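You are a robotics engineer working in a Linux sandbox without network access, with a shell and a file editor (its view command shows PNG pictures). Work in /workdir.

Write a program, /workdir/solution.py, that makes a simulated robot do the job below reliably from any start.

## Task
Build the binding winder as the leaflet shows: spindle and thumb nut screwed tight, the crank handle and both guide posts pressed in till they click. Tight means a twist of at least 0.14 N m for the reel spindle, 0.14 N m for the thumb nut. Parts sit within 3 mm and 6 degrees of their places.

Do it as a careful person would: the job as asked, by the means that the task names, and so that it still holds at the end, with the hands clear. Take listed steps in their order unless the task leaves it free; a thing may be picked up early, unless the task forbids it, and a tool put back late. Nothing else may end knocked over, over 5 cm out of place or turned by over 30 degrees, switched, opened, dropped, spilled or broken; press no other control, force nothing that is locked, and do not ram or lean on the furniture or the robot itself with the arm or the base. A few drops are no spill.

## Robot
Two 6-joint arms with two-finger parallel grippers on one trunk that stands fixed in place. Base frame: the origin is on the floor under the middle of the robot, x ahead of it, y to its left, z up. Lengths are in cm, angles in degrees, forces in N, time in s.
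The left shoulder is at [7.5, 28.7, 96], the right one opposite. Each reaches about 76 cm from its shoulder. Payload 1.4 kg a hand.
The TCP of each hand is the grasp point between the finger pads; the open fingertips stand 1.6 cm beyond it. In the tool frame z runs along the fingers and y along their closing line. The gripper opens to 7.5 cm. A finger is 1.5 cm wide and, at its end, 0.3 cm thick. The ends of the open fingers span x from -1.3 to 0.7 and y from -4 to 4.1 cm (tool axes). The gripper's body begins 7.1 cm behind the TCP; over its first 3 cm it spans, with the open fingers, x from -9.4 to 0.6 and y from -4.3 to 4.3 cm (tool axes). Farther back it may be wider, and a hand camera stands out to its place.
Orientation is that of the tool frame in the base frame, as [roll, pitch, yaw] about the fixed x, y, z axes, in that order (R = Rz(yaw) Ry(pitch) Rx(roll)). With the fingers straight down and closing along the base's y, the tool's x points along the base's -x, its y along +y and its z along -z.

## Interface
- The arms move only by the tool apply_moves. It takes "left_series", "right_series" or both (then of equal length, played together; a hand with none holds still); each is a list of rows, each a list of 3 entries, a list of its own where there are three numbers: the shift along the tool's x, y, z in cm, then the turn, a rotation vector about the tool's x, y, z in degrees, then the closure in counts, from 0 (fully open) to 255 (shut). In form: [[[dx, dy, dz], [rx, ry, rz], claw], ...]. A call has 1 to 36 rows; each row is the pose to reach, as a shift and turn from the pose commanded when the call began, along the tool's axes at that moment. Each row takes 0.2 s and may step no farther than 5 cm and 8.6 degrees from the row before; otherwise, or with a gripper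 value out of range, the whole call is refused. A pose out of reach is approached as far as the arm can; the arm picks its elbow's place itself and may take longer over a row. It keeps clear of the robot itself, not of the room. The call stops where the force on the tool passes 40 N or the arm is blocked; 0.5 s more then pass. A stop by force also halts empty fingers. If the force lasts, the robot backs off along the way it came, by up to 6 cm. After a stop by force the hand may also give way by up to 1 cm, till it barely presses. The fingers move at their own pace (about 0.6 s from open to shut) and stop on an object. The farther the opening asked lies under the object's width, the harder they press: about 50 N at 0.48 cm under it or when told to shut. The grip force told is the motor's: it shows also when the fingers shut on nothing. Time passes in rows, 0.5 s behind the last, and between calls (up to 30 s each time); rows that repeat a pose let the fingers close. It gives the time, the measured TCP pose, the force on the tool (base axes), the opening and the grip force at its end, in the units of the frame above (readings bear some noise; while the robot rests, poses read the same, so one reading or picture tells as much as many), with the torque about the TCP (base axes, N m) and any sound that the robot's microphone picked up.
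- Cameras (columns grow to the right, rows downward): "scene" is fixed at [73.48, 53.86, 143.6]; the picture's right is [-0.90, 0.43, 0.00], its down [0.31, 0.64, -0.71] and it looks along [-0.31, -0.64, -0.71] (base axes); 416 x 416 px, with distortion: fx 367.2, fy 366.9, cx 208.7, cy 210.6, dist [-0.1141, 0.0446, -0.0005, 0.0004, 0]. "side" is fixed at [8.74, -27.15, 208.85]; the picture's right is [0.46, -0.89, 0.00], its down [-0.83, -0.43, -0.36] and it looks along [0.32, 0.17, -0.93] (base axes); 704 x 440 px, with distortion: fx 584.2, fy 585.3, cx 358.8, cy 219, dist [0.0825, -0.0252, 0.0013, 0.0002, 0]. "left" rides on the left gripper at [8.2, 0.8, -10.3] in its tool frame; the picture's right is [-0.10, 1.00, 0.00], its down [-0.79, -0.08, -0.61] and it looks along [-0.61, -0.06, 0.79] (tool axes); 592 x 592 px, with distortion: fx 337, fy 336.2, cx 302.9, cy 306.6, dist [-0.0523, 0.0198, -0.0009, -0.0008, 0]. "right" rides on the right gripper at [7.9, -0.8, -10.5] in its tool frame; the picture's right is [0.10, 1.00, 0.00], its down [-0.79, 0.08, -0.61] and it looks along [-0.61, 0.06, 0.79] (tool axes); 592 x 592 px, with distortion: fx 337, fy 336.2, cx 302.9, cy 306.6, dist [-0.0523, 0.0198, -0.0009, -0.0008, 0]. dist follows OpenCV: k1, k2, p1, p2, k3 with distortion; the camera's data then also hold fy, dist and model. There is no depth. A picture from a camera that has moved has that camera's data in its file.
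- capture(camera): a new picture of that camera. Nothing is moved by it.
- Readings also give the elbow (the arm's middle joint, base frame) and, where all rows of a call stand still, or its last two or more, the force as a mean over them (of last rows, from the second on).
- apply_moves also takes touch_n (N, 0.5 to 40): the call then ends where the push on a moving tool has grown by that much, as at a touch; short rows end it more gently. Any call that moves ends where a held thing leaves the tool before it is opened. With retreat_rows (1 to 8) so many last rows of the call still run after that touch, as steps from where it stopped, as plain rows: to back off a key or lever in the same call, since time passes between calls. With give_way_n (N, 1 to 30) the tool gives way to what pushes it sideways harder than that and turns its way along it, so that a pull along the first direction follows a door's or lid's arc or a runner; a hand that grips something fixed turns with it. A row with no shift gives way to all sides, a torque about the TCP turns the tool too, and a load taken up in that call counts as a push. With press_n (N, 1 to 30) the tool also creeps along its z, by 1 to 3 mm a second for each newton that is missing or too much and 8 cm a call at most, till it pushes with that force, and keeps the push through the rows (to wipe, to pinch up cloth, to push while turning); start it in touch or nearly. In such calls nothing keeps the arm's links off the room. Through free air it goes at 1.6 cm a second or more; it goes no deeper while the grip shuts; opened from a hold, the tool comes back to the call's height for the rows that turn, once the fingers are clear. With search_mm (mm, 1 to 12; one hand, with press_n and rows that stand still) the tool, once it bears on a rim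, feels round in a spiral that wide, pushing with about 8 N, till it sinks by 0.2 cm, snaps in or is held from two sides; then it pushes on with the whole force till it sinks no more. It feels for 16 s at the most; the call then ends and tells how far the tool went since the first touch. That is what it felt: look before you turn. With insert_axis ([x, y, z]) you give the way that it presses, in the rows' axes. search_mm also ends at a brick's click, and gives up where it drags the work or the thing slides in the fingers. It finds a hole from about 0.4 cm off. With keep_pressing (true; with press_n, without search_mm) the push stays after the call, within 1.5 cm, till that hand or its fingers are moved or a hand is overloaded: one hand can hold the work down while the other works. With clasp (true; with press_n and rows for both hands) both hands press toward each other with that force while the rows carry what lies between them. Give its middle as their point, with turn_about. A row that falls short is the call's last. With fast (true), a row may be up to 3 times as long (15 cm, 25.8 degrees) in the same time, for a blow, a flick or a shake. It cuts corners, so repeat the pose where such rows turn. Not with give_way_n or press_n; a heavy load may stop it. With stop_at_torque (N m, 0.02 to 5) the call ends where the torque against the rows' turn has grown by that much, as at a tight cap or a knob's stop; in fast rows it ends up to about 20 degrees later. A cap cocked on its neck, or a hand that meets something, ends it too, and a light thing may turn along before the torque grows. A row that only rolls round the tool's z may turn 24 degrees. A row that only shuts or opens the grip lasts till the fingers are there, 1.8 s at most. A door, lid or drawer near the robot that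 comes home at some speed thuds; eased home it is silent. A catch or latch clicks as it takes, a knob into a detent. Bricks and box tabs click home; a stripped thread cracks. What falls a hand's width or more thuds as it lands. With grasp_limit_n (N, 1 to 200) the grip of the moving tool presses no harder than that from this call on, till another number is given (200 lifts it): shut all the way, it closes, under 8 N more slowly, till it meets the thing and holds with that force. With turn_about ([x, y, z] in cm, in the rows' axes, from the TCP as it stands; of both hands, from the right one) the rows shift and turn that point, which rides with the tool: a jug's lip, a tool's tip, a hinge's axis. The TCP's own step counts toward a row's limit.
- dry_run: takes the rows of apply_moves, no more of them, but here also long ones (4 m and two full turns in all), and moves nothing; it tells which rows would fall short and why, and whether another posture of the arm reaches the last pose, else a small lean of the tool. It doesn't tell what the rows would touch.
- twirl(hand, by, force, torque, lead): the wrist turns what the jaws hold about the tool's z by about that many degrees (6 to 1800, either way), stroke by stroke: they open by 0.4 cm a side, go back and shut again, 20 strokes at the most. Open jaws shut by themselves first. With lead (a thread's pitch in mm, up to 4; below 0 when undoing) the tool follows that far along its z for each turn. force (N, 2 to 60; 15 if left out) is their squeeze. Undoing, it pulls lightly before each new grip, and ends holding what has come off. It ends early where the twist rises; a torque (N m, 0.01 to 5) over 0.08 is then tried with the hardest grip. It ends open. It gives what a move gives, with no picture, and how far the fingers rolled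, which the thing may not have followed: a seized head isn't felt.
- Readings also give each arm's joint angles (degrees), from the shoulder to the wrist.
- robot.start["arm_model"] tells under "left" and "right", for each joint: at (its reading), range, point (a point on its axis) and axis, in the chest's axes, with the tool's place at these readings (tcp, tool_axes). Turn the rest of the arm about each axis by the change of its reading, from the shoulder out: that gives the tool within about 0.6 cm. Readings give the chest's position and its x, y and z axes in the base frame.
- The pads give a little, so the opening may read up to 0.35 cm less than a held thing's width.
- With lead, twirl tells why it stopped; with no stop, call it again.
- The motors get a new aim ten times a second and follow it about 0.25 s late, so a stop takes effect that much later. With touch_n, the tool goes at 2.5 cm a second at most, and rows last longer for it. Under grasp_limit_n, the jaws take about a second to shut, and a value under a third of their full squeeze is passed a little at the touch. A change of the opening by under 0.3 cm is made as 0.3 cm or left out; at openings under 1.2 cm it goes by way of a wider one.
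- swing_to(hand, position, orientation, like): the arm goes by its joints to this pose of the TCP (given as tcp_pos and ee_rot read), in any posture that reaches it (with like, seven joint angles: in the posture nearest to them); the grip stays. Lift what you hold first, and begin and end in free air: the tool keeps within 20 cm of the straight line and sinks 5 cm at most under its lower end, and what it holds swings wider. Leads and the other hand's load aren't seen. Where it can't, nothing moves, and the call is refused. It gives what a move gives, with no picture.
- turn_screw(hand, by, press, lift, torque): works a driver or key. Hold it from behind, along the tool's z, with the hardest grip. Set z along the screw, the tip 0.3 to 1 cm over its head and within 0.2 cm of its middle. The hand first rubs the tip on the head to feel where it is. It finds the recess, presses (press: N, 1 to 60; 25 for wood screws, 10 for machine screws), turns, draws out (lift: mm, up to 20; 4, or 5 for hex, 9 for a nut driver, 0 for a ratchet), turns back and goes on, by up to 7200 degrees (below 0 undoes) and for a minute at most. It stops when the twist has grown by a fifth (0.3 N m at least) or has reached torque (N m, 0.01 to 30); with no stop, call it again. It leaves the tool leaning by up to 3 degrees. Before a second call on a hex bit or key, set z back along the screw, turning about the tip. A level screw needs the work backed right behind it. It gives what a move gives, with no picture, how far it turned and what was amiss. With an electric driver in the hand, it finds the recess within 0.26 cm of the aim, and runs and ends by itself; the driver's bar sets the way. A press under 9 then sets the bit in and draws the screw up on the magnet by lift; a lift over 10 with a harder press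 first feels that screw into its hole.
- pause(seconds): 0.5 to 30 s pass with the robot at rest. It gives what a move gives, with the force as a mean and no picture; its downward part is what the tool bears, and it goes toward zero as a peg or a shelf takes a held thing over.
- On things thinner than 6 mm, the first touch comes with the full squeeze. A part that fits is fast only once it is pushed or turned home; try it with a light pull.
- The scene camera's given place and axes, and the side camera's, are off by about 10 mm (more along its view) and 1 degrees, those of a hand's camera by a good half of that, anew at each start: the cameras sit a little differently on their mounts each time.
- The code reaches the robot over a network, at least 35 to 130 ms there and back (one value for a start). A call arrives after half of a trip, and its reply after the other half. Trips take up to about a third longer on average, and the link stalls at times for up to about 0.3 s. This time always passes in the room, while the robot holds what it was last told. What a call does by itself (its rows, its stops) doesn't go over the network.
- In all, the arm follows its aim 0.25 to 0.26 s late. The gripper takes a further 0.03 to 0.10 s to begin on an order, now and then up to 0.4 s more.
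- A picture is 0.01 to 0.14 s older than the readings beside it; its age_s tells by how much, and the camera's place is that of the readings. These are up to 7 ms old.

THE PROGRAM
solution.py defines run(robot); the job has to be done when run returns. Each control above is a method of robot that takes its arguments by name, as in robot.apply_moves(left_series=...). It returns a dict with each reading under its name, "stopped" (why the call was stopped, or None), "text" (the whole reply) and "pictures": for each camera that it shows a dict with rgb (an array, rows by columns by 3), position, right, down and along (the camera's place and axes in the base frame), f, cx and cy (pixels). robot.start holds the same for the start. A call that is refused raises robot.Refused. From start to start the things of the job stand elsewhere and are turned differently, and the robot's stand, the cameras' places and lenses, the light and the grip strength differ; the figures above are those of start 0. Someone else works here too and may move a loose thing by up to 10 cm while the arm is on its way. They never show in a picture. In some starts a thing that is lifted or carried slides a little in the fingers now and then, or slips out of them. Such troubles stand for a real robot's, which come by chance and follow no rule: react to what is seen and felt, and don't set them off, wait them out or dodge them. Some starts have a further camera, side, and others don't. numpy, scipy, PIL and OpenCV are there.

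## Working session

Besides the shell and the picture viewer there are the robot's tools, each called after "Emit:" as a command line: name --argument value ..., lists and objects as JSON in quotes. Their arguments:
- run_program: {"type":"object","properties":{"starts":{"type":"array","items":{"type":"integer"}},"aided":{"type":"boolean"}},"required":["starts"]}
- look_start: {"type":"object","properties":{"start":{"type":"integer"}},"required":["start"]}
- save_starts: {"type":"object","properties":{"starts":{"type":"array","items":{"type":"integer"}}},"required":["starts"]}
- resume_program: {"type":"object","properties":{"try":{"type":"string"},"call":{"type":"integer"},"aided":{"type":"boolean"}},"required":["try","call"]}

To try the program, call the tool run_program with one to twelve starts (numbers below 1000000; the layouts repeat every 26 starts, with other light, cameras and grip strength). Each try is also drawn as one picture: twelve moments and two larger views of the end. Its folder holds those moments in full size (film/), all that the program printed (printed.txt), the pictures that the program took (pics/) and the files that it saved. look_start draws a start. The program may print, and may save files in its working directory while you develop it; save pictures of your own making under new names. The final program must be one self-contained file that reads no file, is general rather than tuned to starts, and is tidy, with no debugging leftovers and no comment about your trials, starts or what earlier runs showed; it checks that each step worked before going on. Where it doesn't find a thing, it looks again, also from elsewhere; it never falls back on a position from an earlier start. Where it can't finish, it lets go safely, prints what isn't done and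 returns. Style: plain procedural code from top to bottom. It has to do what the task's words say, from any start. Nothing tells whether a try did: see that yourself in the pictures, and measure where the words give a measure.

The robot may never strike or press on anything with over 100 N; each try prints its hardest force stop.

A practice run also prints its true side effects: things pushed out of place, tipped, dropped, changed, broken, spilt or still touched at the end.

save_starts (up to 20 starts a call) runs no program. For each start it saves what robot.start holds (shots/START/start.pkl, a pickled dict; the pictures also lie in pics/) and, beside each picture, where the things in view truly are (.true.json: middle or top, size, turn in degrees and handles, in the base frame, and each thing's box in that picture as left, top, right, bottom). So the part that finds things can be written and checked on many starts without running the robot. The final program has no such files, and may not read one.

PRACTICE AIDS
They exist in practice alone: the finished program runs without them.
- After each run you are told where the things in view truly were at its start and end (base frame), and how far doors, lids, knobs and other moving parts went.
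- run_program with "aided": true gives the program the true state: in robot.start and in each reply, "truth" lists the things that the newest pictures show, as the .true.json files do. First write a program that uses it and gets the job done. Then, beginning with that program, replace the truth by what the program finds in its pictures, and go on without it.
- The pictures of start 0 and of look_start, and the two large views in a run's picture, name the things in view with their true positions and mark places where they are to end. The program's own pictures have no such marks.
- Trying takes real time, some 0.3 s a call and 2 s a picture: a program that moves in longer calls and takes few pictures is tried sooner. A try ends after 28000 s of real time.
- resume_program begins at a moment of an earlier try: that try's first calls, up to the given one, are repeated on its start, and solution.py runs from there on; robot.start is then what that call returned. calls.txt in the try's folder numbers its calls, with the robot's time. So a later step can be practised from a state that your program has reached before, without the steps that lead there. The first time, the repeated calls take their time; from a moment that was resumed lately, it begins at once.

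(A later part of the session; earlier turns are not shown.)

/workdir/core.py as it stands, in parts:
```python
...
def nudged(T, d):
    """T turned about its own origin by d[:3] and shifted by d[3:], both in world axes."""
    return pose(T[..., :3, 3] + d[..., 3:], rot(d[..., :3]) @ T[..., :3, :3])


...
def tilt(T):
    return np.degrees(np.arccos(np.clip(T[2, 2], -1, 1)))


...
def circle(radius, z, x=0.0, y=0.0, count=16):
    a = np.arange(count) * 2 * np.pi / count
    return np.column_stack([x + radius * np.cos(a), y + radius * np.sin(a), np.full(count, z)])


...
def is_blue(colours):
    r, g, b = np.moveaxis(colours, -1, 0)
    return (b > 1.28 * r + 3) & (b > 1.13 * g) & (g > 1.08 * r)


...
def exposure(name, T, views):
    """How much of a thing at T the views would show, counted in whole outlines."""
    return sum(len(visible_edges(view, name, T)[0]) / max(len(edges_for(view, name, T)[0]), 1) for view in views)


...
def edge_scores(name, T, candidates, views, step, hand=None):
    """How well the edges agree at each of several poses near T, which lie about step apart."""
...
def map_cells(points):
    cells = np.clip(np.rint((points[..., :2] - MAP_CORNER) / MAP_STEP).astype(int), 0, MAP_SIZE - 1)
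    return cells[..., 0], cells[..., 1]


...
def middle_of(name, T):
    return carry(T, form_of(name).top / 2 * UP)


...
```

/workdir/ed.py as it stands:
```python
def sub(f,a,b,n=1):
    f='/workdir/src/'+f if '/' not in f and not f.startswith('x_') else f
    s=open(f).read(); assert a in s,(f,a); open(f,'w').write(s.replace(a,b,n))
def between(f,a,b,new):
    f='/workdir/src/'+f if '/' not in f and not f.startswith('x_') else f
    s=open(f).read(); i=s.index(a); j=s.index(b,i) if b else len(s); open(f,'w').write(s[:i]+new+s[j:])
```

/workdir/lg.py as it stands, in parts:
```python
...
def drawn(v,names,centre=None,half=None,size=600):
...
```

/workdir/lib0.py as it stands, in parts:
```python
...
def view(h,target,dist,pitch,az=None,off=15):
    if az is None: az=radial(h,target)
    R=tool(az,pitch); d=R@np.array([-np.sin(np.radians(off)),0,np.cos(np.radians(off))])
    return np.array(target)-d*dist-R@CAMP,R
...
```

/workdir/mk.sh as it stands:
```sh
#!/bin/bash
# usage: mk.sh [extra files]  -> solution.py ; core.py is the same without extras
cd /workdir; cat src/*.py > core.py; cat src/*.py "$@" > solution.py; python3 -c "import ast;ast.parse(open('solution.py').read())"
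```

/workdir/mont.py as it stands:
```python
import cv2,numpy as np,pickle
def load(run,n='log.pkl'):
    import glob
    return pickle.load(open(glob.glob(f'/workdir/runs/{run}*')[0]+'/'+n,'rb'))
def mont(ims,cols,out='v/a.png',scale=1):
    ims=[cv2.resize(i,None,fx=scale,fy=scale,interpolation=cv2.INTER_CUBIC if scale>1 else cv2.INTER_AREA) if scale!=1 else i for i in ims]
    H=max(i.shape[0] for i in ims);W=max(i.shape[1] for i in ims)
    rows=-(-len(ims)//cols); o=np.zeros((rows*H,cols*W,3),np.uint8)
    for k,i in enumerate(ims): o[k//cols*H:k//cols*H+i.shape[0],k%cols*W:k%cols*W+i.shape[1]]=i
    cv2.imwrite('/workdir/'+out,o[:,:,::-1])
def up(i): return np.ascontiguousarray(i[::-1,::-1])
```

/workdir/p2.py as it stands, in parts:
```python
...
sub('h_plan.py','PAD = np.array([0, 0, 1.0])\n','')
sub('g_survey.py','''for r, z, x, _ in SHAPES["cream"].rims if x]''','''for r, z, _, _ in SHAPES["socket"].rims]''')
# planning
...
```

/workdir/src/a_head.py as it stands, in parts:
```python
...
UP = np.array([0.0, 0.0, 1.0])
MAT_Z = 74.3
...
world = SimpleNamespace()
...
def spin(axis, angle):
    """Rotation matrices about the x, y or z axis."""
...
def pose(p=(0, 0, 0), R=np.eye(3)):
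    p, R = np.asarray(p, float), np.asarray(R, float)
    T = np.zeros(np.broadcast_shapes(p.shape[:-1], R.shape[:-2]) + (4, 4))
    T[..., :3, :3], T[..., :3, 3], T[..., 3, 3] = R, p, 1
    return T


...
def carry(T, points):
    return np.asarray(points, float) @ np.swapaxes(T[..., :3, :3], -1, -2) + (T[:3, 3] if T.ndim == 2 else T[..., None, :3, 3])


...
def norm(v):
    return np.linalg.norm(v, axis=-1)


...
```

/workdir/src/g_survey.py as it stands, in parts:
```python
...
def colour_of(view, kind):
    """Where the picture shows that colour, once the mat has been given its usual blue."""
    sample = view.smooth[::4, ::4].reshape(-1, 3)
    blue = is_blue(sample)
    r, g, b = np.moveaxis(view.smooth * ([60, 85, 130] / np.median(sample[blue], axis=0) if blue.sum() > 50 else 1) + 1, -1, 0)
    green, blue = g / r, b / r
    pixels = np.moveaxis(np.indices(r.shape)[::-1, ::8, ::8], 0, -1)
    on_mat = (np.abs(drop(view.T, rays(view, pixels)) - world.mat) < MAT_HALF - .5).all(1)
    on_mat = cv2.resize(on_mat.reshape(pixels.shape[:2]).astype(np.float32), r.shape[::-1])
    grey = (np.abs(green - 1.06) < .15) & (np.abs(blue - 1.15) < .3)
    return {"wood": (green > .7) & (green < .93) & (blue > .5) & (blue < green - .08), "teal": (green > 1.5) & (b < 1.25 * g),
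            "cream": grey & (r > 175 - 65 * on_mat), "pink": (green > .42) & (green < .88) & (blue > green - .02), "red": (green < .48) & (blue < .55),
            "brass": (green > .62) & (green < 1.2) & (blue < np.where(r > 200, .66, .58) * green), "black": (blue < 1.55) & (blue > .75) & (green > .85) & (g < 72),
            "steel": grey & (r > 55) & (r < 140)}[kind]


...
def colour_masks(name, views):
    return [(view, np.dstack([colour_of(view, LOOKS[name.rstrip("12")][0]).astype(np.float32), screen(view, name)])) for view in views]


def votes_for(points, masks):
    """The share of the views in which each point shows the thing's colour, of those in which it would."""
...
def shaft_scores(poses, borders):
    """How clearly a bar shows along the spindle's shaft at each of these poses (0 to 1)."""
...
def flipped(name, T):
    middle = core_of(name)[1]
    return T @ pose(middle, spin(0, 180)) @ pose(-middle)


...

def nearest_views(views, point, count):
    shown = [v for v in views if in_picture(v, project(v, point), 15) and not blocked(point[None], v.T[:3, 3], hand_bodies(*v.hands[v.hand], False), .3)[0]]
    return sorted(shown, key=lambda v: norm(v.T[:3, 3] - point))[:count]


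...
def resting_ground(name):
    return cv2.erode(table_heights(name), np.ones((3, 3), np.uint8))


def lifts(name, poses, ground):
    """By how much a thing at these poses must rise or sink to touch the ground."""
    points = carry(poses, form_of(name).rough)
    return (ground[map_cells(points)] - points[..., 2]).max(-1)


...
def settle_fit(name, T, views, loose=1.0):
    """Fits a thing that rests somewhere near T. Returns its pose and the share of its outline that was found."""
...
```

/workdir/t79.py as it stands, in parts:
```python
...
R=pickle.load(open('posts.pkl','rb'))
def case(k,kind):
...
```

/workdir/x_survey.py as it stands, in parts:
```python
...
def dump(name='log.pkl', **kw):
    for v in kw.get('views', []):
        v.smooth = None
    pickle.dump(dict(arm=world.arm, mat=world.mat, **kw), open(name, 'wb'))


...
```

```bash
cd /workdir; cat src/a_head.py; grep -n "def pick_pixels" -A14 src/*.py; grep -n "def is_blue" -A6 src/*.py; grep -n "def project" -A16 src/*.py; cat ed.py
```

```text
"""Builds the binding winder: spindle, spacer, flanges, roll, nut, crank handle and guide posts.

Lengths are in cm, angles in degrees. The grid of the cutting mat is the reference for everything:
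each hand picture is located on it, which also calibrates the arm that carries the camera.
"""
from contextlib import suppress
from itertools import product
from types import SimpleNamespace

import cv2
import numpy as np
from scipy.ndimage import binary_fill_holes, gaussian_filter
from scipy.optimize import least_squares
from scipy.spatial import ConvexHull, cKDTree
from scipy.spatial.transform import Rotation

HANDS = ("left", "right")
OTHER = {"left": "right", "right": "left"}
SIDE = {"left": 1, "right": -1}
UP = np.array([0.0, 0.0, 1.0])
MAT_Z = 74.3
MAT_HALF = np.array([18.5, 38.0])
CELL = 2.54

world = SimpleNamespace()


class Trouble(Exception):
    """A step did not work."""


# ---------------------------------------------------------------- poses

def spin(axis, angle):
    """Rotation matrices about the x, y or z axis."""
    a = np.radians(np.asarray(angle, float))
    R = np.zeros(a.shape + (3, 3))
    i, j = (axis + 1) % 3, (axis + 2) % 3
    R[..., axis, axis] = 1
    R[..., i, i] = R[..., j, j] = np.cos(a)
    R[..., j, i] = np.sin(a)
    R[..., i, j] = -np.sin(a)
    return R


def rot(vector):
    return Rotation.from_rotvec(np.asarray(vector, float), degrees=True).as_matrix()


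def rotvec(R):
    return Rotation.from_matrix(R).as_rotvec(degrees=True)


def pose(p=(0, 0, 0), R=np.eye(3)):
    p, R = np.asarray(p, float), np.asarray(R, float)
    T = np.zeros(np.broadcast_shapes(p.shape[:-1], R.shape[:-2]) + (4, 4))
    T[..., :3, :3], T[..., :3, 3], T[..., 3, 3] = R, p, 1
    return T


def inv(T):
    return np.linalg.inv(T)


def carry(T, points):
    return np.asarray(points, float) @ np.swapaxes(T[..., :3, :3], -1, -2) + (T[:3, 3] if T.ndim == 2 else T[..., None, :3, 3])


def shifted(T, by):
    return pose(by) @ T


def nudged(T, d):
    """T turned about its own origin by d[:3] and shifted by d[3:], both in world axes."""
    return pose(T[..., :3, 3] + d[..., 3:], rot(d[..., :3]) @ T[..., :3, :3])


def gap_between(A, B):
    """The nudge that takes B to A."""
    turn = A[..., :3, :3] @ np.swapaxes(B[..., :3, :3], -1, -2)
    return np.concatenate([rotvec(turn.reshape(-1, 3, 3)).reshape(turn.shape[:-1]), A[..., :3, 3] - B[..., :3, 3]], -1)


def turned(T, point, vector):
    return pose(point, rot(vector)) @ pose(-np.asarray(point, float)) @ T


def norm(v):
    return np.linalg.norm(v, axis=-1)


def unit(v):
    return v / np.maximum(norm(v), 1e-9)[..., None]


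def wrap(angle):
    return (angle + 180) % 360 - 180


def heading(v):
    return np.degrees(np.arctan2(v[..., 1], v[..., 0]))


def tilt(T):
    return np.degrees(np.arccos(np.clip(T[2, 2], -1, 1)))


def tool_axes(azimuth, pitch):
    """Fingers leaning by pitch from straight down toward azimuth, closing along a level line."""
    return spin(2, azimuth) @ spin(1, 180 - np.asarray(pitch, float))
src/d_grid.py:39:def pick_pixels(image, pixels):
src/d_grid.py-40-    flat = np.asarray(pixels, np.float32).reshape(-1, 2)
src/d_grid.py-41-    padded = np.resize(flat, (len(flat) // 1024 + 1, 1024, 2))
src/d_grid.py-42-    values = cv2.remap(image, padded, None, cv2.INTER_LINEAR, borderMode=cv2.BORDER_REPLICATE)
src/d_grid.py-43-    return values.reshape((-1,) + image.shape[2:])[:len(flat)].reshape(pixels.shape[:-1] + image.shape[2:])
src/d_grid.py-44-
src/d_grid.py-45-
src/d_grid.py-46-def is_blue(colours):
src/d_grid.py-47-    r, g, b = np.moveaxis(colours, -1, 0)
src/d_grid.py-48-    return (b > 1.28 * r + 3) & (b > 1.13 * g) & (g > 1.08 * r)
src/d_grid.py-49-
src/d_grid.py-50-
src/d_grid.py-51-def grid_points(view):
src/d_grid.py-52-    """Points on the mat's light lines, and the lines' directions there."""
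src/d_grid.py-53-    blue = cv2.morphologyEx(is_blue(view.smooth).astype(np.uint8), cv2.MORPH_CLOSE, np.ones((3, 3), np.uint8))
src/d_grid.py:46:def is_blue(colours):
src/d_grid.py-47-    r, g, b = np.moveaxis(colours, -1, 0)
src/d_grid.py-48-    return (b > 1.28 * r + 3) & (b > 1.13 * g) & (g > 1.08 * r)
src/d_grid.py-49-
src/d_grid.py-50-
src/d_grid.py-51-def grid_points(view):
src/d_grid.py-52-    """Points on the mat's light lines, and the lines' directions there."""
src/d_grid.py:12:def project(view, points, T=None):
src/d_grid.py-13-    """Pixels of world points; what lies behind or far beside the camera lands outside the picture."""
src/d_grid.py-14-    T = view.T if T is None else T
src/d_grid.py-15-    c = (np.asarray(points, float) - T[:3, 3]) @ T[:3, :3]
src/d_grid.py-16-    x, y = c[..., 0] / np.maximum(c[..., 2], 1e-3), c[..., 1] / np.maximum(c[..., 2], 1e-3)
src/d_grid.py-17-    k1, k2, p1, p2, k3 = view.dist
src/d_grid.py-18-    r2 = np.minimum(x * x + y * y, 2.2)
src/d_grid.py-19-    g = 1 + r2 * (k1 + r2 * (k2 + r2 * k3))
src/d_grid.py-20-    bent = np.stack([x * g + 2 * p1 * x * y + p2 * (r2 + 2 * x * x), y * g + p1 * (r2 + 2 * y * y) + 2 * p2 * x * y], -1)
src/d_grid.py-21-    return np.where(c[..., 2:] > 1, np.clip(bent, -5, 5), -5) * view.K[[0, 1], [0, 1]] + view.K[:2, 2]
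src/d_grid.py-22-
src/d_grid.py-23-
src/d_grid.py-24-def rays(view, pixels):
src/d_grid.py-25-    flat = cv2.undistortPointsIter(np.asarray(pixels, float).reshape(-1, 1, 2), view.K, view.dist, None, None, (3, 20, 1e-9))
src/d_grid.py-26-    return np.column_stack([flat.reshape(-1, 2), np.ones(len(flat))])
src/d_grid.py-27-
src/d_grid.py-28-
def sub(f,a,b,n=1):
    f='/workdir/src/'+f if '/' not in f and not f.startswith('x_') else f
    s=open(f).read(); assert a in s,(f,a); open(f,'w').write(s.replace(a,b,n))
def between(f,a,b,new):
    f='/workdir/src/'+f if '/' not in f and not f.startswith('x_') else f
    s=open(f).read(); i=s.index(a); j=s.index(b,i) if b else len(s); open(f,'w').write(s[:i]+new+s[j:])
```

```bash
cd /workdir; cat > t80.py <<'E'
from t79 import *
from mont import mont
def steel(view):
    sample = view.smooth[::4, ::4].reshape(-1, 3)
    blue = is_blue(sample)
    r, g, b = np.moveaxis(view.smooth * ([60, 85, 130] / np.median(sample[blue], axis=0) if blue.sum() > 50 else 1) + 1, -1, 0)
    green, blue = g / r, b / r
    return (np.abs(green-1.08)<.17)&(blue>.8)&(blue<1.6)&(r>55)
ims=[]
for k in range(24):
    views,F=case(k,'close'); v=views[k%2]
    m=steel(v); v2=c.SimpleNamespace(**vars(v)); v2.rgb=np.where(m[...,None],np.array([255,0,255],np.uint8),v.rgb)
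    ims+=[lg.drawn(v,[],middle_of('post1',F),9,225),lg.drawn(v2,[],middle_of('post1',F),9,225)]
mont(ims,8)
E
python3 t80.py
```

```text
(no output)
```

View /workdir/v/a.png

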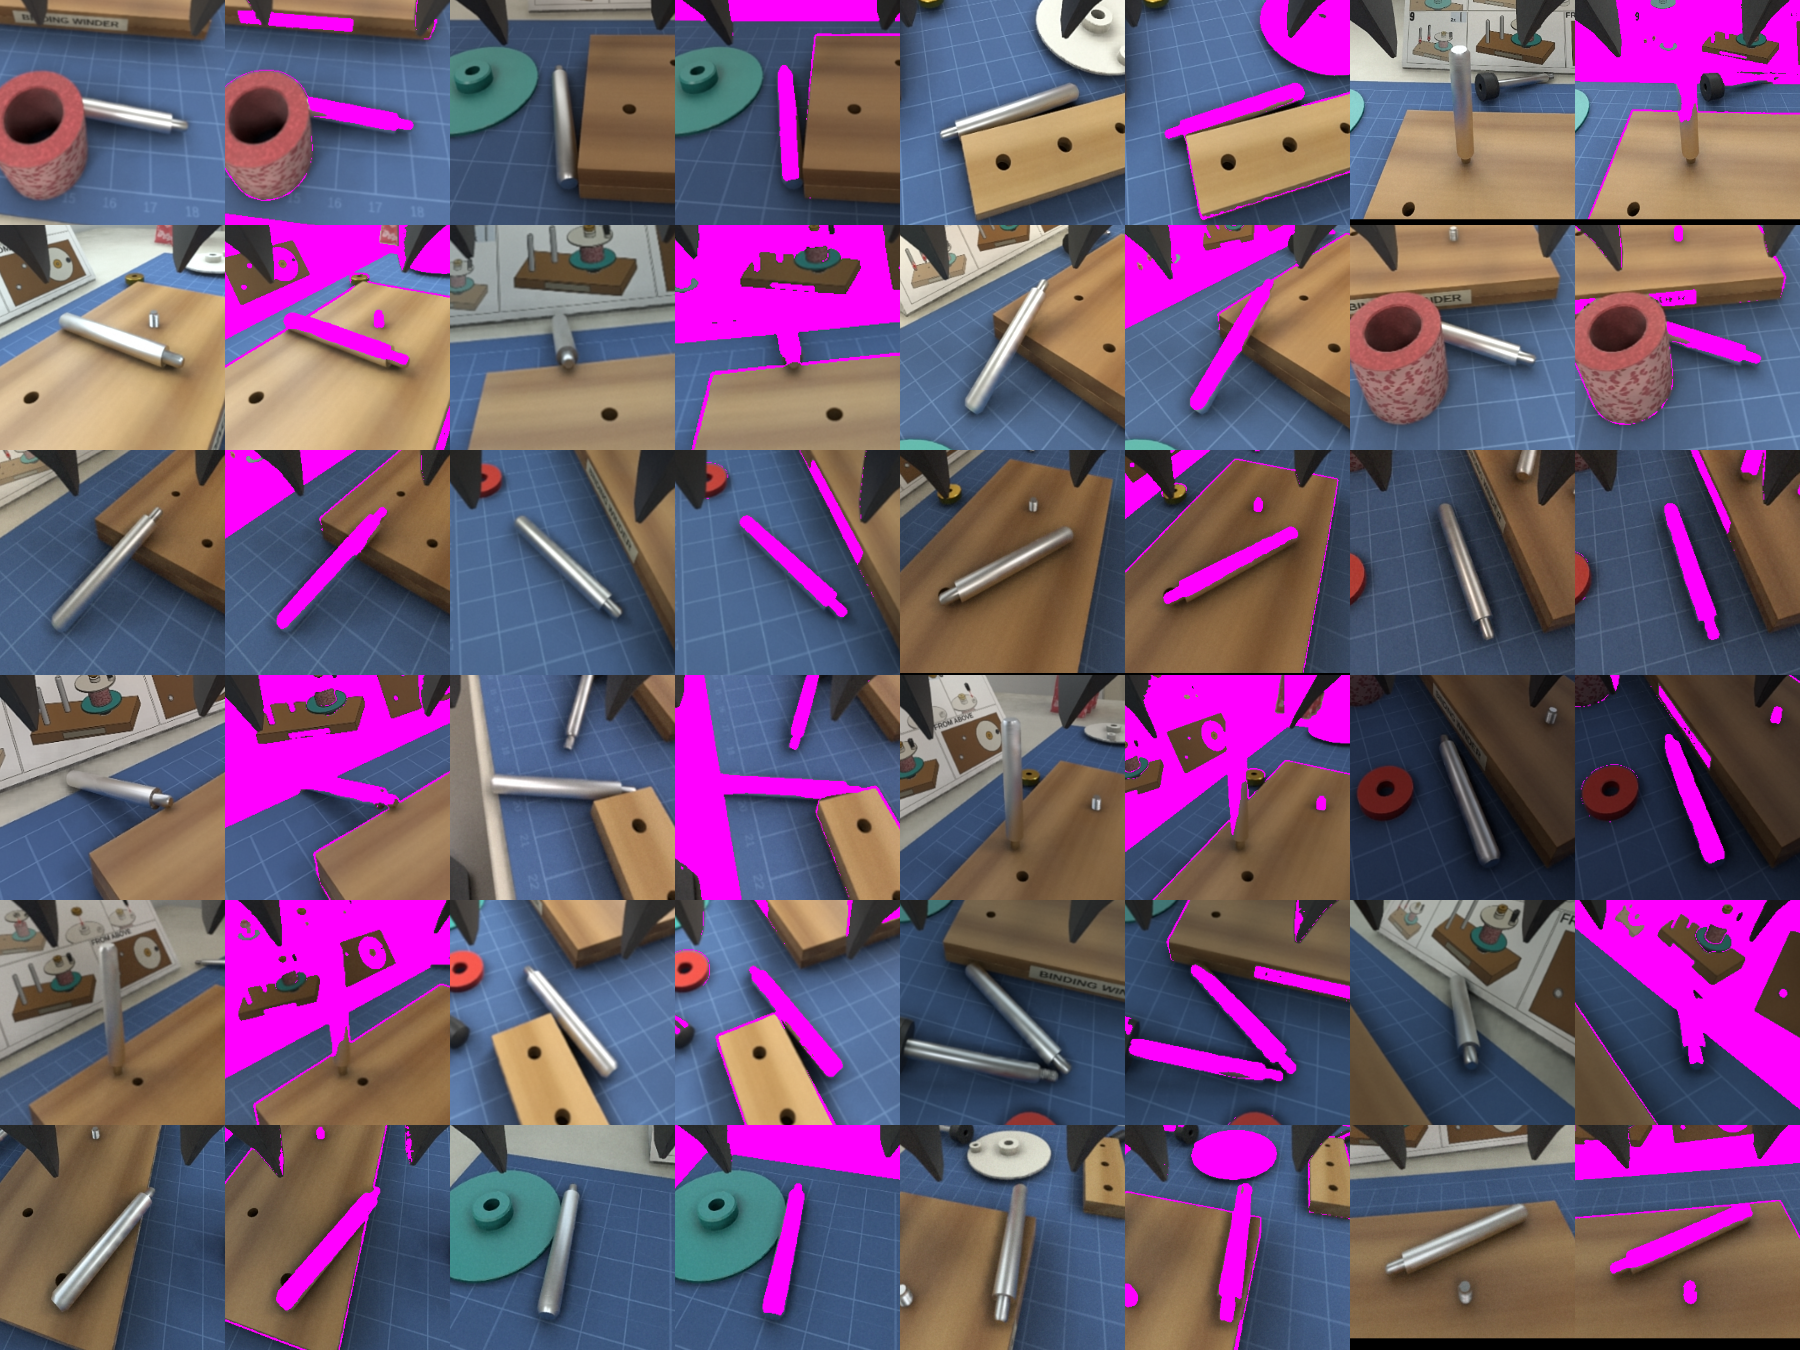

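```bash
cd /workdir; python3 - <<'E'
from ed import *
sub('a_head.py','binary_fill_holes, gaussian_filter','binary_fill_holes, gaussian_filter, map_coordinates, white_tophat')
sub('g_survey.py','"steel": grey & (r > 55) & (r < 140)}','"steel": grey & (r > 55)}')
sub('g_survey.py','''def nearest_views(''','''def post_guesses(masks, ground):
    """Rough poses of a loose post: along the narrow strips of steel in space, and upright where its edges show best.

    An upright post mirrors what it stands on, so its colour tells little."""
    corner, step = np.array([*world.mat - (19.8, 47), MAT_Z]), np.array([.4, .4, .7])
    grid = corner + step * np.moveaxis(np.indices((107, 236, 14)), 0, -1)
    strips = white_tophat(votes_for(grid, masks), (7, 7, 1)) * (grid[..., 2] > ground[map_cells(grid)] + .2)
    middles = grid.reshape(-1, 3)[np.argsort(-strips.ravel())[:1500]]
    slants = np.array([spin(2, yaw) @ spin(1, slope) for slope in range(90, 40, -7) for yaw in range(0, 180 + 180 * (slope < 90), 7)])
    lines = (pose(middles[:, None], slants) @ pose(-5.5 * UP)).reshape(-1, 4, 4)
    points = carry(lines, np.outer(np.linspace(.7, 10.3, 9), UP))
    on_line = map_coordinates(strips, np.moveaxis((points - corner) / step, -1, 0), order=1).mean(1)
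    on_line -= .1 * np.abs((points[..., 2] - ground[map_cells(points)]).min(1) - .7)
    feet = grid[:, :, 0].reshape(-1, 3)
    upright = pose(np.column_stack([feet[:, :2], ground[map_cells(feet)]]))
    for poses, scores, count in ((lines, on_line, 5), (upright, shaft_scores(upright, masks), 2)):
        for _ in range(count):
            T = poses[scores.argmax()]
            scores[norm(carry(poses, [2 * UP, 9 * UP]) - carry(T, [2 * UP, 9 * UP])).max(1) < 3] = -9
            yield T


def nearest_views(''')
E
./mk.sh x_dbg.py
cat > t81.py <<'E'
from t79 import *
def one(a):
    k,kind=a; views,F=case(k,kind); t=time.time()
    masks,ground=colour_masks('post1',views),resting_ground('post1')
    G=list(post_guesses(masks,ground)); out=[]
    for T in G:
        d=middle_of('post1',T)-middle_of('post1',F); al=d@F[:3,2]
        out.append((norm(d-al*F[:3,2]),abs(al),np.degrees(np.arccos(min(1,abs(T[:3,2]@F[:3,2]))))))
    i=int(np.argmin([a+.2*b+.1*c for a,b,c in out]))
    return '#%d %4.1f %4.1f %2.0f %2.0fs'%(i,*out[i],time.time()-t)
if __name__=='__main__':
    kinds=sys.argv[1:] or ['close','around','allover']
    res=Pool(2).map(one,[(k,kind) for k in range(len(R)) for kind in kinds]); n=len(kinds)
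    for k in range(len(R)): print('%2d %2d'%(k,R[k][0]),'%3d'%R[k][1]['tilt'],' | '.join(res[k*n:k*n+n]))
E
time OMP_NUM_THREADS=1 python3 t81.py
```

```text
 0  0  90 #0  0.3  0.2  0  2s | #0  0.3  0.2  0  2s | #0  0.3  0.2  0  5s
 1  0  90 #0  0.1  0.0  5  1s | #1  0.1  0.0  5  2s | #0  0.1  0.0  5  5s
 2  1  90 #1  0.4  0.0  3  1s | #0  0.4  0.4  3  2s | #0  0.4  0.0  3  5s
 3  1   0 #5  0.2  0.0  0  2s | #5  0.2  0.0  0  2s | #5  0.2  0.0  0  5s
 4  2  90 #0  0.2  0.3  1  1s | #0  0.2  0.3  1  2s | #0  0.2  0.3  1  5s
 5  2 107 #0  0.2  2.5 13  1s | #3  5.6  8.9 17  2s | #5  5.7 20.8 73  5s
 6  3 118 #0  0.5  0.1 12  1s | #3 12.5  6.8 29  2s | #3  4.9  7.6 29  5s
 7  3  90 #0  0.2  0.0  1  1s | #0  0.0  0.3  1  2s | #0  0.2  0.0  1  5s
 8  5 112 #2  0.4  1.1 11  1s | #2  0.2  2.6 17  2s | #2  0.4  1.5 22  5s
 9  5  90 #0  0.2  0.3  1  1s | #0  0.1  0.2  1  2s | #0  0.2  0.3  1  5s
10  6  90 #0  0.2  0.1  0  1s | #0  0.2  0.1  0  2s | #0  0.3  0.5  0  5s
11  6  90 #0  0.1  0.3  1  1s | #0  0.1  0.3  1  2s | #0  0.2  0.1  1  5s
12  7 106 #1  0.2  0.5  5  1s | #5  6.2  5.1 74  2s | #5  2.5 21.5 74  5s
13  7  90 #0  0.1  0.3  1  1s | #0  0.1  0.3  1  2s | #0  0.1  0.3  1  5s
14  8   0 #5  0.4  0.0  0  1s | #5  0.2  0.0  0  2s | #5  0.2  0.0  0  5s
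15  8  90 #0  0.2  0.1  2  1s | #0  0.1  0.3  2  2s | #0  0.1  0.3  2  5s
16 10   0 #5  0.5  0.0  1  1s | #5  0.2  0.0  1  2s | #5  0.2  0.0  1  5s
17 10  90 #0  0.2  0.3  2  1s | #0  0.2  0.7  2  2s | #0  0.2  0.3  2  5s
18 11  90 #0  0.1  0.5  1  1s | #0  0.0  0.4  1  2s | #0  0.0  0.4  1  5s
19 11  90 #2  4.8  5.2 34  1s | #5  5.0  2.2 90  2s | #4  8.9  1.5 34  4s
20 12  90 #0  0.1  0.4  3  1s | #0  0.2  0.1  4  2s | #0  0.2  0.1  3  4s
21 12  90 #0  0.2  0.3  0  1s | #0  0.2  0.1  0  2s | #0  0.1  0.5  0  5s
22 13  90 #0  0.2  0.2  2  1s | #0  0.2  0.2  2  2s | #0  0.2  0.2  2  4s
23 13  90 #0  0.1  0.6  2  1s | #0  0.3  0.2  2  2s | #0  0.3  0.2  2  5s
real	1m40.404s
user	3m0.625s
sys	0m15.699s
```

```bash
cd /workdir; cat > t82.py <<'E'
from t79 import *
from mont import mont
ims=[]
for k,kind in ((5,'around'),(6,'around'),(8,'allover'),(12,'allover'),(19,'around'),(19,'close')):
    views,F=case(k,kind)
    masks,ground=colour_masks('post1',views),resting_ground('post1')
    corner, step = np.array([*world.mat - (19.8, 47), MAT_Z]), np.array([.4, .4, .7])
    grid = corner + step * np.moveaxis(np.indices((107, 236, 14)), 0, -1)
    V=votes_for(grid, masks); S=white_tophat(V,(7,7,1))*(grid[..., 2] > ground[map_cells(grid)] + .2)
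    def f(T):
        p=carry(T,np.outer(np.linspace(.7,10.3,9),UP)); cc=((p-corner)/step).T
        return map_coordinates(V,cc,order=1),map_coordinates(S,cc,order=1),(p[:,2]-ground[map_cells(p)]).min()
    print(k,kind,'true',*f(F),'thr',np.sort(S.ravel())[-1500])
    G=list(post_guesses(masks,ground))
    print('   best',middle_of('post1',G[0]),*f(G[0]))
    im=cv2.cvtColor((S.max(2)[::-1,::-1]*255).astype(np.uint8),cv2.COLOR_GRAY2RGB)
    ims.append(cv2.resize(im,(708,321)))
mont(ims,2)
E
OMP_NUM_THREADS=1 python3 t82.py
```

```text
5 around true [0.69 0.79 0.77 0.88 0.77 0.87 0.8  0.86 0.86] [0.59 0.52 0.43 0.46 0.34 0.34 0.06 0.01 0.01] 0.5385258197573108 thr 0.4732293846076354
   best [54.6   6.36 75.7 ] [0.86 0.9  0.73 0.89 0.81 0.87 0.81 0.75 0.83] [0.69 0.76 0.64 0.85 0.81 0.87 0.81 0.75 0.83] 1.3999969482421903
6 around true [0.73 0.77 0.83 0.85 0.58 0.49 0.52 0.28 0.23] [0.51 0.61 0.76 0.73 0.39 0.36 0.5  0.28 0.23] 0.7530053490263668 thr 0.49897406881600154
   best [49.1   4.36 75.7 ] [0.57 0.55 0.74 0.74 0.83 0.8  0.75 0.72 0.75] [0.57 0.52 0.66 0.7  0.83 0.8  0.75 0.72 0.75] 0.8150240998974851
8 allover true [0.72 0.91 0.9  0.8  0.74 0.7  0.56 0.52 0.55] [0.72 0.91 0.9  0.79 0.74 0.7  0.56 0.52 0.55] 0.7392174512010996 thr 0.5854445398894634
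   best [40.1  -1.34 75.7 ] [0.93 0.94 0.95 0.96 0.97 0.96 0.95 0.95 0.95] [0.73 0.79 0.85 0.91 0.97 0.96 0.95 0.95 0.95] 0.8150240998974851
12 allover true [0.72 0.95 0.92 0.94 0.91 0.94 0.93 0.93 0.92] [0.53 0.68 0.51 0.53 0.31 0.21 0.08 0.   0.  ] 0.7540524042489238 thr 0.5416892050657555
   best [45.48 -0.93 75.  ] [0.68 0.94 0.95 0.88 0.94 0.9  0.9  0.85 0.88] [0.68 0.91 0.94 0.88 0.94 0.9  0.9  0.85 0.88] 0.6999969482421875
19 around true [0.86 0.86 0.85 0.86 0.81 0.85 0.86 0.86 0.86] [0.85 0.6  0.34 0.09 0.01 0.04 0.09 0.   0.  ] 0.6637303951939515 thr 0.6481639552245709
   best [44.6  -8.74 75.7 ] [0.78 0.81 0.83 0.86 0.89 0.84 0.82 0.79 0.76] [0.63 0.69 0.76 0.83 0.89 0.84 0.82 0.79 0.76] 0.8150240998974851
19 close true [0.81 0.81 0.81 0.81 0.8  0.8  0.82 0.82 0.82] [0.81 0.7  0.41 0.04 0.   0.22 0.22 0.   0.  ] 0.6637303951939515 thr 0.5927309848667465
   best [64.61 12.53 77.78] [0.58 0.59 0.6  0.61 0.62 0.54 0.58 0.69 0.7 ] [0.58 0.59 0.6  0.61 0.62 0.32 0.45 0.67 0.7 ] 0.746830053757165
```

View /workdir/v/a.png

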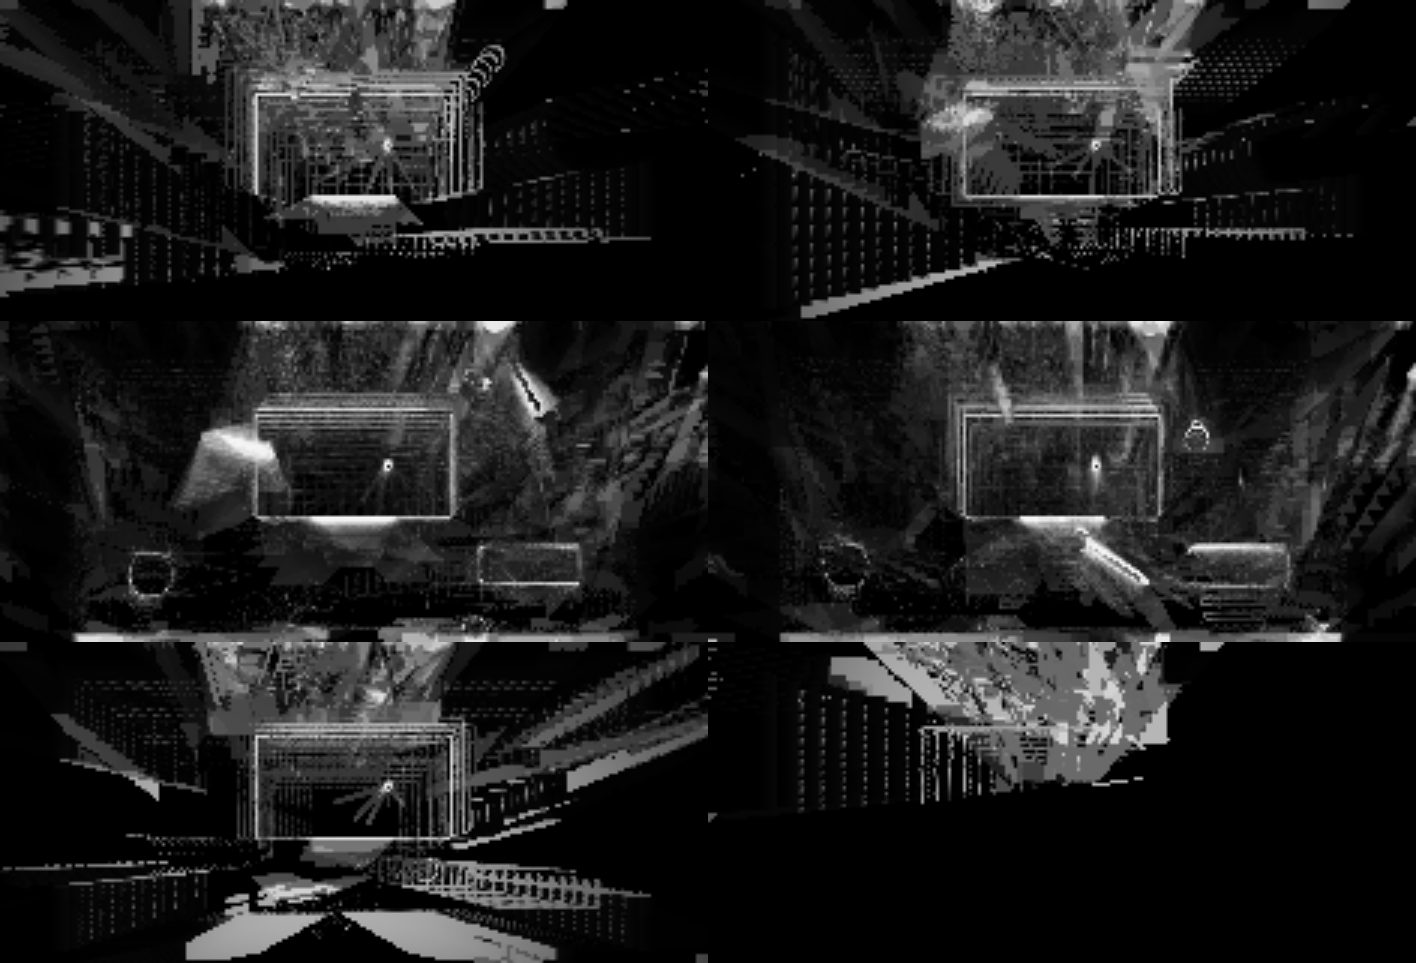

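```bash
cd /workdir; python3 - <<'E'
from ed import *
sub('a_head.py','map_coordinates, white_tophat','map_coordinates, maximum_filter, white_tophat')
sub('a_head.py','import binary_fill_holes,','import binary_fill_holes, binary_opening,')
sub('g_survey.py','"steel": grey & (r > 55)}','"steel": binary_opening(grey & (r > 55), np.ones((4, 4)))}')
between('g_survey.py','def post_guesses','def nearest_views(','''def fallen_posts(masks, ground):
    """Poses of a post along the narrow strips of steel in space, and how well each suits the pictures."""
    corner, step = np.array([*world.mat - (19.8, 47), MAT_Z]), np.array([.4, .4, .7])
    grid = corner + step * np.moveaxis(np.indices((107, 236, 14)), 0, -1)
    votes = votes_for(grid, masks)
    strips = white_tophat(votes, (7, 7, 1)) * (grid[..., 2] > maximum_filter(ground, 7)[map_cells(grid)] + .2)
    seeds = grid.reshape(-1, 3)[np.argsort(-(strips * (strips == maximum_filter(strips, 3))).ravel())[:160]]
    slants = np.array([spin(2, yaw) @ spin(1, slope) for slope in range(90, 40, -7) for yaw in range(0, 180 + 180 * (slope < 90), 7)])
    poses = (pose(seeds[:, None, None], slants[:, None]) @ pose(-np.outer(np.linspace(1, 10, 6), UP))).reshape(-1, 4, 4)
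    points = carry(poses, np.outer(np.linspace(.7, 10.3, 9), UP))
    scores = map_coordinates(.6 * strips + .4 * votes, np.moveaxis((points - corner) / step, -1, 0), order=1).mean(1)
    over = points[..., 2] - ground[map_cells(points)] - .7
    scores -= .1 * (np.abs(over[:, :5].min(1)) + np.abs(over[:, 4:].min(1)))
    best = np.argsort(-scores)[:4000]
    return poses[best], scores[best] + shaft_scores(poses[best], masks)


def post_guesses(masks, ground):
    """Rough poses of a loose post. An upright one mirrors what it stands on, so it is told by its edges alone."""
    feet = np.moveaxis(np.mgrid[-18:19:.35, -38:38:.35], 0, -1).reshape(-1, 2) + world.mat
    upright = pose(np.column_stack([feet, ground[map_cells(feet)]]))
    for poses, scores, count in ((*fallen_posts(masks, ground), 5), (upright, shaft_scores(upright, masks), 2)):
        for _ in range(count):
            T = poses[scores.argmax()]
            scores[norm(carry(poses, [2 * UP, 9 * UP]) - carry(T, [2 * UP, 9 * UP])).max(1) < 3] = -9
            yield T


''')
E
./mk.sh x_dbg.py;  time OMP_NUM_THREADS=1 python3 t81.py
```

```text
 0  0  90 #0  0.8  0.6  9  1s | #1  0.7  2.2  7  1s | #1  0.1  0.6  7  4s
 1  0  90 #0  0.9  0.3  8  1s | #0  0.2  0.7  8  1s | #1  0.7  0.3  2  4s
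 2  1  90 #2  1.1  1.0 14  1s | #0  0.3  0.4  7  1s | #0  0.3  0.4  3  4s
 3  1   0 #5  0.1  0.0  0  1s | #5  0.1  0.0  0  1s | #5  0.1  0.0  0  4s
 4  2  90 #1  0.2  0.6  1  1s | #0  0.2  0.6  1  1s | #0  0.2  0.2  1  4s
 5  2 107 #0  0.4  2.6 11  1s | #0  0.4  0.5  3  1s | #0  0.3  0.2  4  4s
 6  3 118 #0  0.3  1.5 17  1s | #0  0.4  0.9  4  1s | #0  0.3  0.5  4  4s
 7  3  90 #2  0.4  3.7 13  1s | #1  0.0  0.8  7  1s | #0  0.2  0.0  1  4s
 8  5 112 #0  0.4  0.7 17  1s | #0  0.3  0.6  8  1s | #0  0.4  0.1  1  4s
 9  5  90 #1  2.3  1.2  1  1s | #1  1.1  0.3  7  1s | #0  0.2  1.2  1  4s
10  6  90 #0  1.1  0.9 20  1s | #0  0.2  0.3  8  1s | #1  0.8  0.5  0  4s
11  6  90 #0  1.1  0.5 15  1s | #0  0.3  0.5 15  1s | #2  0.1  3.3  6  5s
12  7 106 #1  1.1  0.9 12  1s | #0  0.3  0.8  8  1s | #0  0.3  0.8  5  4s
13  7  90 #2  1.1  0.4 15  1s | #0  0.2  0.1  7  1s | #0  0.0  0.8  1  4s
14  8   0 #5  0.5  0.0  0  1s | #5  0.2  0.0  0  1s | #5  0.2  0.0  0  4s
15  8  90 #1  1.2  0.2 14  1s | #0  1.1  1.4 17  1s | #0  0.1  0.6  2  4s
16 10   0 #5  0.6  0.0  1  1s | #5  0.1  0.0  1  1s | #5  0.3  0.0  1  4s
17 10  90 #1  0.8  1.0  7  1s | #0  0.8  0.3  8  1s | #0  0.1  0.1  2  4s
18 11  90 #0  0.7  0.8  1  1s | #0  0.2  0.4  8  1s | #0  0.2  0.5  6  4s
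19 11  90 #0  0.2  0.8  9  1s | #0  0.3  0.4  9  1s | #0  0.1  0.6  1  5s
20 12  90 #1  2.3  1.5 30  1s | #0  0.2  0.7  7  1s | #0  0.2  0.8  3  5s
21 12  90 #0  0.9  0.6  7  1s | #0  1.0  0.8 11  1s | #0  0.2  0.2  0  5s
22 13  90 #0  0.8  0.6  2  1s | #0  0.3  0.8 17  1s | #0  0.0  0.2  2  5s
23 13  90 #0  0.7  0.6  2  1s | #0  0.3  2.4 16  1s | #0  0.1  0.4  2  5s
real	1m20.276s
user	2m26.458s
sys	0m9.296s
```

```bash
cd /workdir; time OMP_NUM_THREADS=1 python3 t79.py close around
```

```text
 0  0 [40.86 -7.28 75.  ]  90 none  0.43  3s | none  0.43  5s
 1  0 [55.06 12.22 75.  ]  90 ok    0.67  1s | ok    0.65  3s
 2  1 [ 41.07 -20.08  75.  ]  90 ok    0.80  2s | near  0.66  3s
 3  1 [52.37  7.12 82.5 ]   0 none  0.43  2s | none  0.43  3s
 4  2 [62.87  6.63 77.8 ]  90 none  0.43  3s | ok    0.58  6s
 5  2 [72.77 15.13 76.2 ] 107 none  0.43  3s | none  0.43  4s
 6  3 [59.26 21.12 77.3 ] 118 WRONG 0.45  3s | none  0.43  5s
 7  3 [45.76  2.52 75.  ]  90 none  0.43  2s | ok    0.73  3s
 8  5 [49.65 13.92 76.9 ] 112 none  0.43  2s | WRONG 0.47  5s
 9  5 [34.95 -5.48 75.  ]  90 ok    0.79  3s | ok    0.66  3s
10  6 [49.95  9.83 77.8 ]  90 none  0.43  3s | ok    0.76  4s
11  6 [40.35  0.43 75.  ]  90 ok    0.78  2s | none  0.43  5s
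12  7 [69.66 15.13 76.1 ] 106 none  0.43  3s | none  0.43  4s
13  7 [40.86 -8.47 75.  ]  90 none  0.43  3s | none  0.43  5s
14  8 [59.76  4.53 82.5 ]   0 none  0.43  2s | none  0.43  4s
15  8 [46.46 -5.57 75.  ]  90 ok    0.82  2s | ok    0.72  3s
16 10 [66.87  3.92 82.5 ]   0 none  0.43  3s | none  0.43  4s
17 10 [ 52.67 -19.38  75.  ]  90 ok    0.80  2s | ok    0.79  4s
18 11 [41.15 -2.37 75.  ]  90 none  0.43  3s | none  0.43  5s
19 11 [66.25 -8.17 75.  ]  90 none  0.43  2s | none  0.43  3s
20 12 [41.36  4.12 77.8 ]  90 none  0.43  2s | ok    0.73  3s
21 12 [52.36 23.12 75.  ]  90 ok    0.75  2s | ok    0.62  2s
22 13 [40.55  1.93 77.8 ]  90 none  0.43  3s | ok    0.59  4s
23 13 [49.65  7.43 77.8 ]  90 ok    0.82  1s | ok    0.78  2s
[8, 11]
real	1m17.302s
user	2m26.519s
sys	0m3.452s
```

```bash
cd /workdir; python3 - <<'E'
from ed import *
between('g_survey.py','def post_guesses','def nearest_views(','''def laid_down(name, T, masks, ground):
    """The pose near T in which a post rests, has steel within and none around, and shows its edges."""
    views = nearest_views([view for view, _ in masks], middle_of(name, T), 6)
    masks, random = [(view, mask) for view, mask in masks if any(view is v for v in views)], np.random.default_rng(0)
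    within = np.vstack([circle(.35 * (z > 1), z, count=4) for z in np.linspace(.3, 10.6, 10)])
    without = np.vstack([circle(1.1 - .45 * (z < 1), z, count=6) for z in np.linspace(.3, 10.6, 10)] + [circle(.2, z, count=6) for z in (-.5, 11.4)])
    for spread in (1, 1, .6, .4, .25, .15) if views else ():
        steps = random.normal(0, [7, 7, 7, .6, .6, 0], (300, 6)) * spread * (np.arange(300) > 0)[:, None]
        trials = nudged(T @ pose(5.5 * UP), steps) @ pose(-5.5 * UP)
        trials[:, 2, 3] += lifts(name, trials, ground)
        score = votes_for(carry(trials, within), masks).mean(1) - votes_for(carry(trials, without), masks).mean(1)
        score += KE * edge_scores(name, T, trials, views, .3 * spread) / len(views) - KH * carry(trials, [5.5 * UP])[:, 0, 2]
        T = trials[score.argmax()]
    return T


def post_guesses(name, masks, ground):
    """Rough poses of a loose post. An upright one mirrors what it stands on, so it is told by its edges alone."""
    feet = np.moveaxis(np.mgrid[-18:19:.35, -38:38:.35], 0, -1).reshape(-1, 2) + world.mat
    upright = pose(np.column_stack([feet, ground[map_cells(feet)]]))
    for poses, scores, count in ((*fallen_posts(masks, ground), 4), (upright, shaft_scores(upright, masks), 2)):
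        for _ in range(count):
            T = poses[scores.argmax()]
            scores[norm(carry(poses, [2 * UP, 9 * UP]) - carry(T, [2 * UP, 9 * UP])).max(1) < 3] = -9
            yield [T] if poses is upright else [laid_down(name, start, masks, ground) for start in (T, flipped(name, T))]


import os
KE, KH = float(os.environ.get("KE", 2)), float(os.environ.get("KH", .1))


''')
E
./mk.sh x_dbg.py
cat > t83.py <<'E'
from t79 import *
def one(a):
    k,kind=a; views,F=case(k,kind); t=time.time(); name='post1'
    masks,ground=colour_masks(name,views),resting_ground(name)
    out=[]
    for i,G in enumerate(post_guesses(name,masks,ground)):
        for T0 in G:
            T,s=settle_fit(name,T0,views)
            ex=min(1, exposure(name, T, nearest_views(views, middle_of(name, T), 4)) / .7)
            v=votes_for(carry(T,np.outer(np.linspace(1.5,10.3,9),UP)),masks).mean()
            d=norm(middle_of(name,T)-middle_of(name,F)); ax=T[:3,2]@F[:3,2]
            r='ok' if d<.5 and ax>.995 else 'FLIP' if d<1.5 and ax<-.98 else 'near' if d<3 else 'WRONG'
            out.append((r,i,s,ex,v,tilt(T),norm(carry(T0,[0*UP,10*UP])-carry(F,[0*UP,10*UP])).max()))
    return out
if __name__=='__main__':
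    kinds=sys.argv[1:] or ['close','around','allover']
    res=Pool(2).map(one,[(k,kind) for k in range(len(R)) for kind in kinds]); n=len(kinds)
    pickle.dump(res,open('o83.pkl','wb'))
    def show(o):
        ok=max((x for x in o if x[0]=='ok'),key=lambda x:x[2]*x[3],default=None); bad=max((x for x in o if x[0]!='ok'),key=lambda x:x[2]*x[3]*min(1,.4+x[4]))
        return ('ok#%d %.2f v%.2f e%.1f'%(ok[1],ok[2]*ok[3],ok[4],ok[6]) if ok else '---- e%.1f          '%min(x[6] for x in o))+' %-5s %.2f v%.2f'%(bad[0],bad[2]*bad[3],bad[4])
    for k in range(len(R)): print('%2d'%k,'%3d'%R[k][1]['tilt'],' | '.join(show(o) for o in res[k*n:k*n+n]))
    print([sum(max(o,key=lambda x:x[2]*x[3]*min(1,.4+x[4]))[0]=='ok' for o in res[i::n]) for i in range(n)])
E
time OMP_NUM_THREADS=1 python3 t83.py
```

```text
 0  90 ok#1 0.81 v0.76 e0.2 FLIP  0.70 v0.78 | ok#3 0.80 v0.78 e0.2 FLIP  0.71 v0.79 | ok#3 0.77 v0.81 e0.2 FLIP  0.67 v0.82
 1  90 ok#1 0.68 v0.82 e0.2 FLIP  0.55 v0.82 | ok#1 0.66 v0.83 e0.2 FLIP  0.60 v0.82 | ok#1 0.71 v0.87 e0.2 FLIP  0.67 v0.89
 2  90 ok#2 0.79 v0.82 e0.1 FLIP  0.67 v0.82 | ok#1 0.82 v0.89 e0.2 FLIP  0.73 v0.89 | ok#3 0.84 v0.93 e0.2 FLIP  0.71 v0.92
 3   0 ok#4 0.86 v0.53 e0.1 WRONG 0.52 v0.79 | ok#4 0.90 v0.61 e0.1 WRONG 0.56 v0.83 | ok#4 0.92 v0.72 e0.1 WRONG 0.65 v0.93
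 4  90 ok#0 0.65 v0.83 e0.1 FLIP  0.47 v0.83 | ---- e0.2           near  0.53 v0.79 | ok#0 0.58 v0.97 e0.2 FLIP  0.51 v0.97
 5 107 ok#3 0.67 v0.81 e0.2 FLIP  0.64 v0.81 | ok#1 0.61 v0.86 e0.1 FLIP  0.61 v0.87 | ok#2 0.69 v0.93 e0.1 FLIP  0.69 v0.95
 6 118 ok#0 0.66 v0.74 e0.4 FLIP  0.43 v0.78 | ok#3 0.49 v0.65 e0.4 FLIP  0.45 v0.64 | ok#3 0.61 v0.65 e0.3 FLIP  0.43 v0.71
 7  90 ok#0 0.85 v0.76 e0.2 FLIP  0.71 v0.76 | ok#1 0.73 v0.78 e0.2 FLIP  0.65 v0.79 | ok#0 0.80 v0.86 e0.1 FLIP  0.70 v0.89
 8 112 ok#1 0.62 v0.78 e0.3 FLIP  0.44 v0.76 | ok#0 0.62 v0.64 e0.1 FLIP  0.50 v0.66 | ok#0 0.57 v0.80 e0.3 FLIP  0.46 v0.83
 9  90 ok#1 0.78 v0.82 e0.1 FLIP  0.70 v0.82 | ok#2 0.68 v0.89 e0.2 FLIP  0.55 v0.89 | ok#0 0.64 v0.95 e0.1 FLIP  0.53 v0.95
10  90 ok#1 0.74 v0.83 e0.1 FLIP  0.62 v0.83 | ok#0 0.75 v0.90 e0.1 FLIP  0.66 v0.90 | ok#0 0.75 v0.96 e0.2 FLIP  0.66 v0.97
11  90 ok#0 0.78 v0.82 e0.1 WRONG 0.76 v0.74 | ok#0 0.62 v0.89 e0.1 FLIP  0.51 v0.89 | ok#3 0.75 v0.95 e0.2 FLIP  0.67 v0.95
12 106 ok#1 0.80 v0.82 e0.1 FLIP  0.61 v0.82 | ok#3 0.80 v0.88 e0.1 FLIP  0.69 v0.88 | ok#0 0.84 v0.94 e0.3 FLIP  0.67 v0.94
13  90 ok#2 0.79 v0.82 e0.1 FLIP  0.69 v0.82 | ok#1 0.74 v0.90 e0.1 FLIP  0.65 v0.90 | ok#1 0.77 v0.92 e0.1 near  0.63 v0.92
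14   0 ok#4 0.45 v0.60 e0.5 WRONG 0.67 v0.76 | ok#4 0.83 v0.60 e0.3 WRONG 0.38 v0.84 | ok#4 0.87 v0.70 e0.3 WRONG 0.50 v0.93
15  90 ok#2 0.81 v0.82 e0.1 FLIP  0.69 v0.82 | ok#0 0.72 v0.89 e0.2 FLIP  0.59 v0.89 | ok#3 0.76 v0.96 e0.1 FLIP  0.63 v0.96
16   0 ok#4 0.46 v0.64 e0.7 WRONG 0.49 v0.78 | ok#4 0.77 v0.72 e0.1 WRONG 0.49 v0.82 | ok#4 0.85 v0.79 e0.4 WRONG 0.54 v0.87
17  90 ok#1 0.81 v0.82 e0.2 FLIP  0.68 v0.82 | ok#1 0.80 v0.88 e0.2 FLIP  0.62 v0.87 | ok#3 0.74 v0.94 e0.2 FLIP  0.63 v0.94
18  90 ok#1 0.79 v0.82 e0.1 FLIP  0.69 v0.82 | ok#0 0.72 v0.86 e0.1 FLIP  0.64 v0.88 | ok#0 0.74 v0.95 e0.0 FLIP  0.66 v0.95
19  90 ok#0 0.73 v0.82 e0.4 FLIP  0.59 v0.82 | ok#3 0.72 v0.86 e0.3 FLIP  0.51 v0.86 | ok#0 0.57 v0.94 e0.3 FLIP  0.49 v0.94
20  90 ok#1 0.81 v0.83 e0.2 FLIP  0.55 v0.83 | ok#2 0.73 v0.89 e0.3 FLIP  0.67 v0.89 | ok#0 0.84 v0.96 e0.1 FLIP  0.71 v0.96
21  90 ok#1 0.77 v0.82 e0.1 FLIP  0.69 v0.82 | ok#1 0.63 v0.82 e0.5 FLIP  0.55 v0.82 | ok#1 0.70 v0.93 e0.4 FLIP  0.60 v0.94
22  90 ok#1 0.61 v0.83 e0.1 FLIP  0.49 v0.83 | ok#0 0.61 v0.90 e0.1 FLIP  0.53 v0.90 | ok#2 0.66 v0.95 e0.1 FLIP  0.66 v0.95
23  90 ok#2 0.81 v0.83 e0.1 FLIP  0.65 v0.83 | ok#2 0.77 v0.89 e0.1 FLIP  0.65 v0.89 | ok#1 0.74 v0.91 e0.2 FLIP  0.68 v0.91
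[22, 23, 23]
real	3m8.637s
user	5m57.886s
sys	0m12.985s
```

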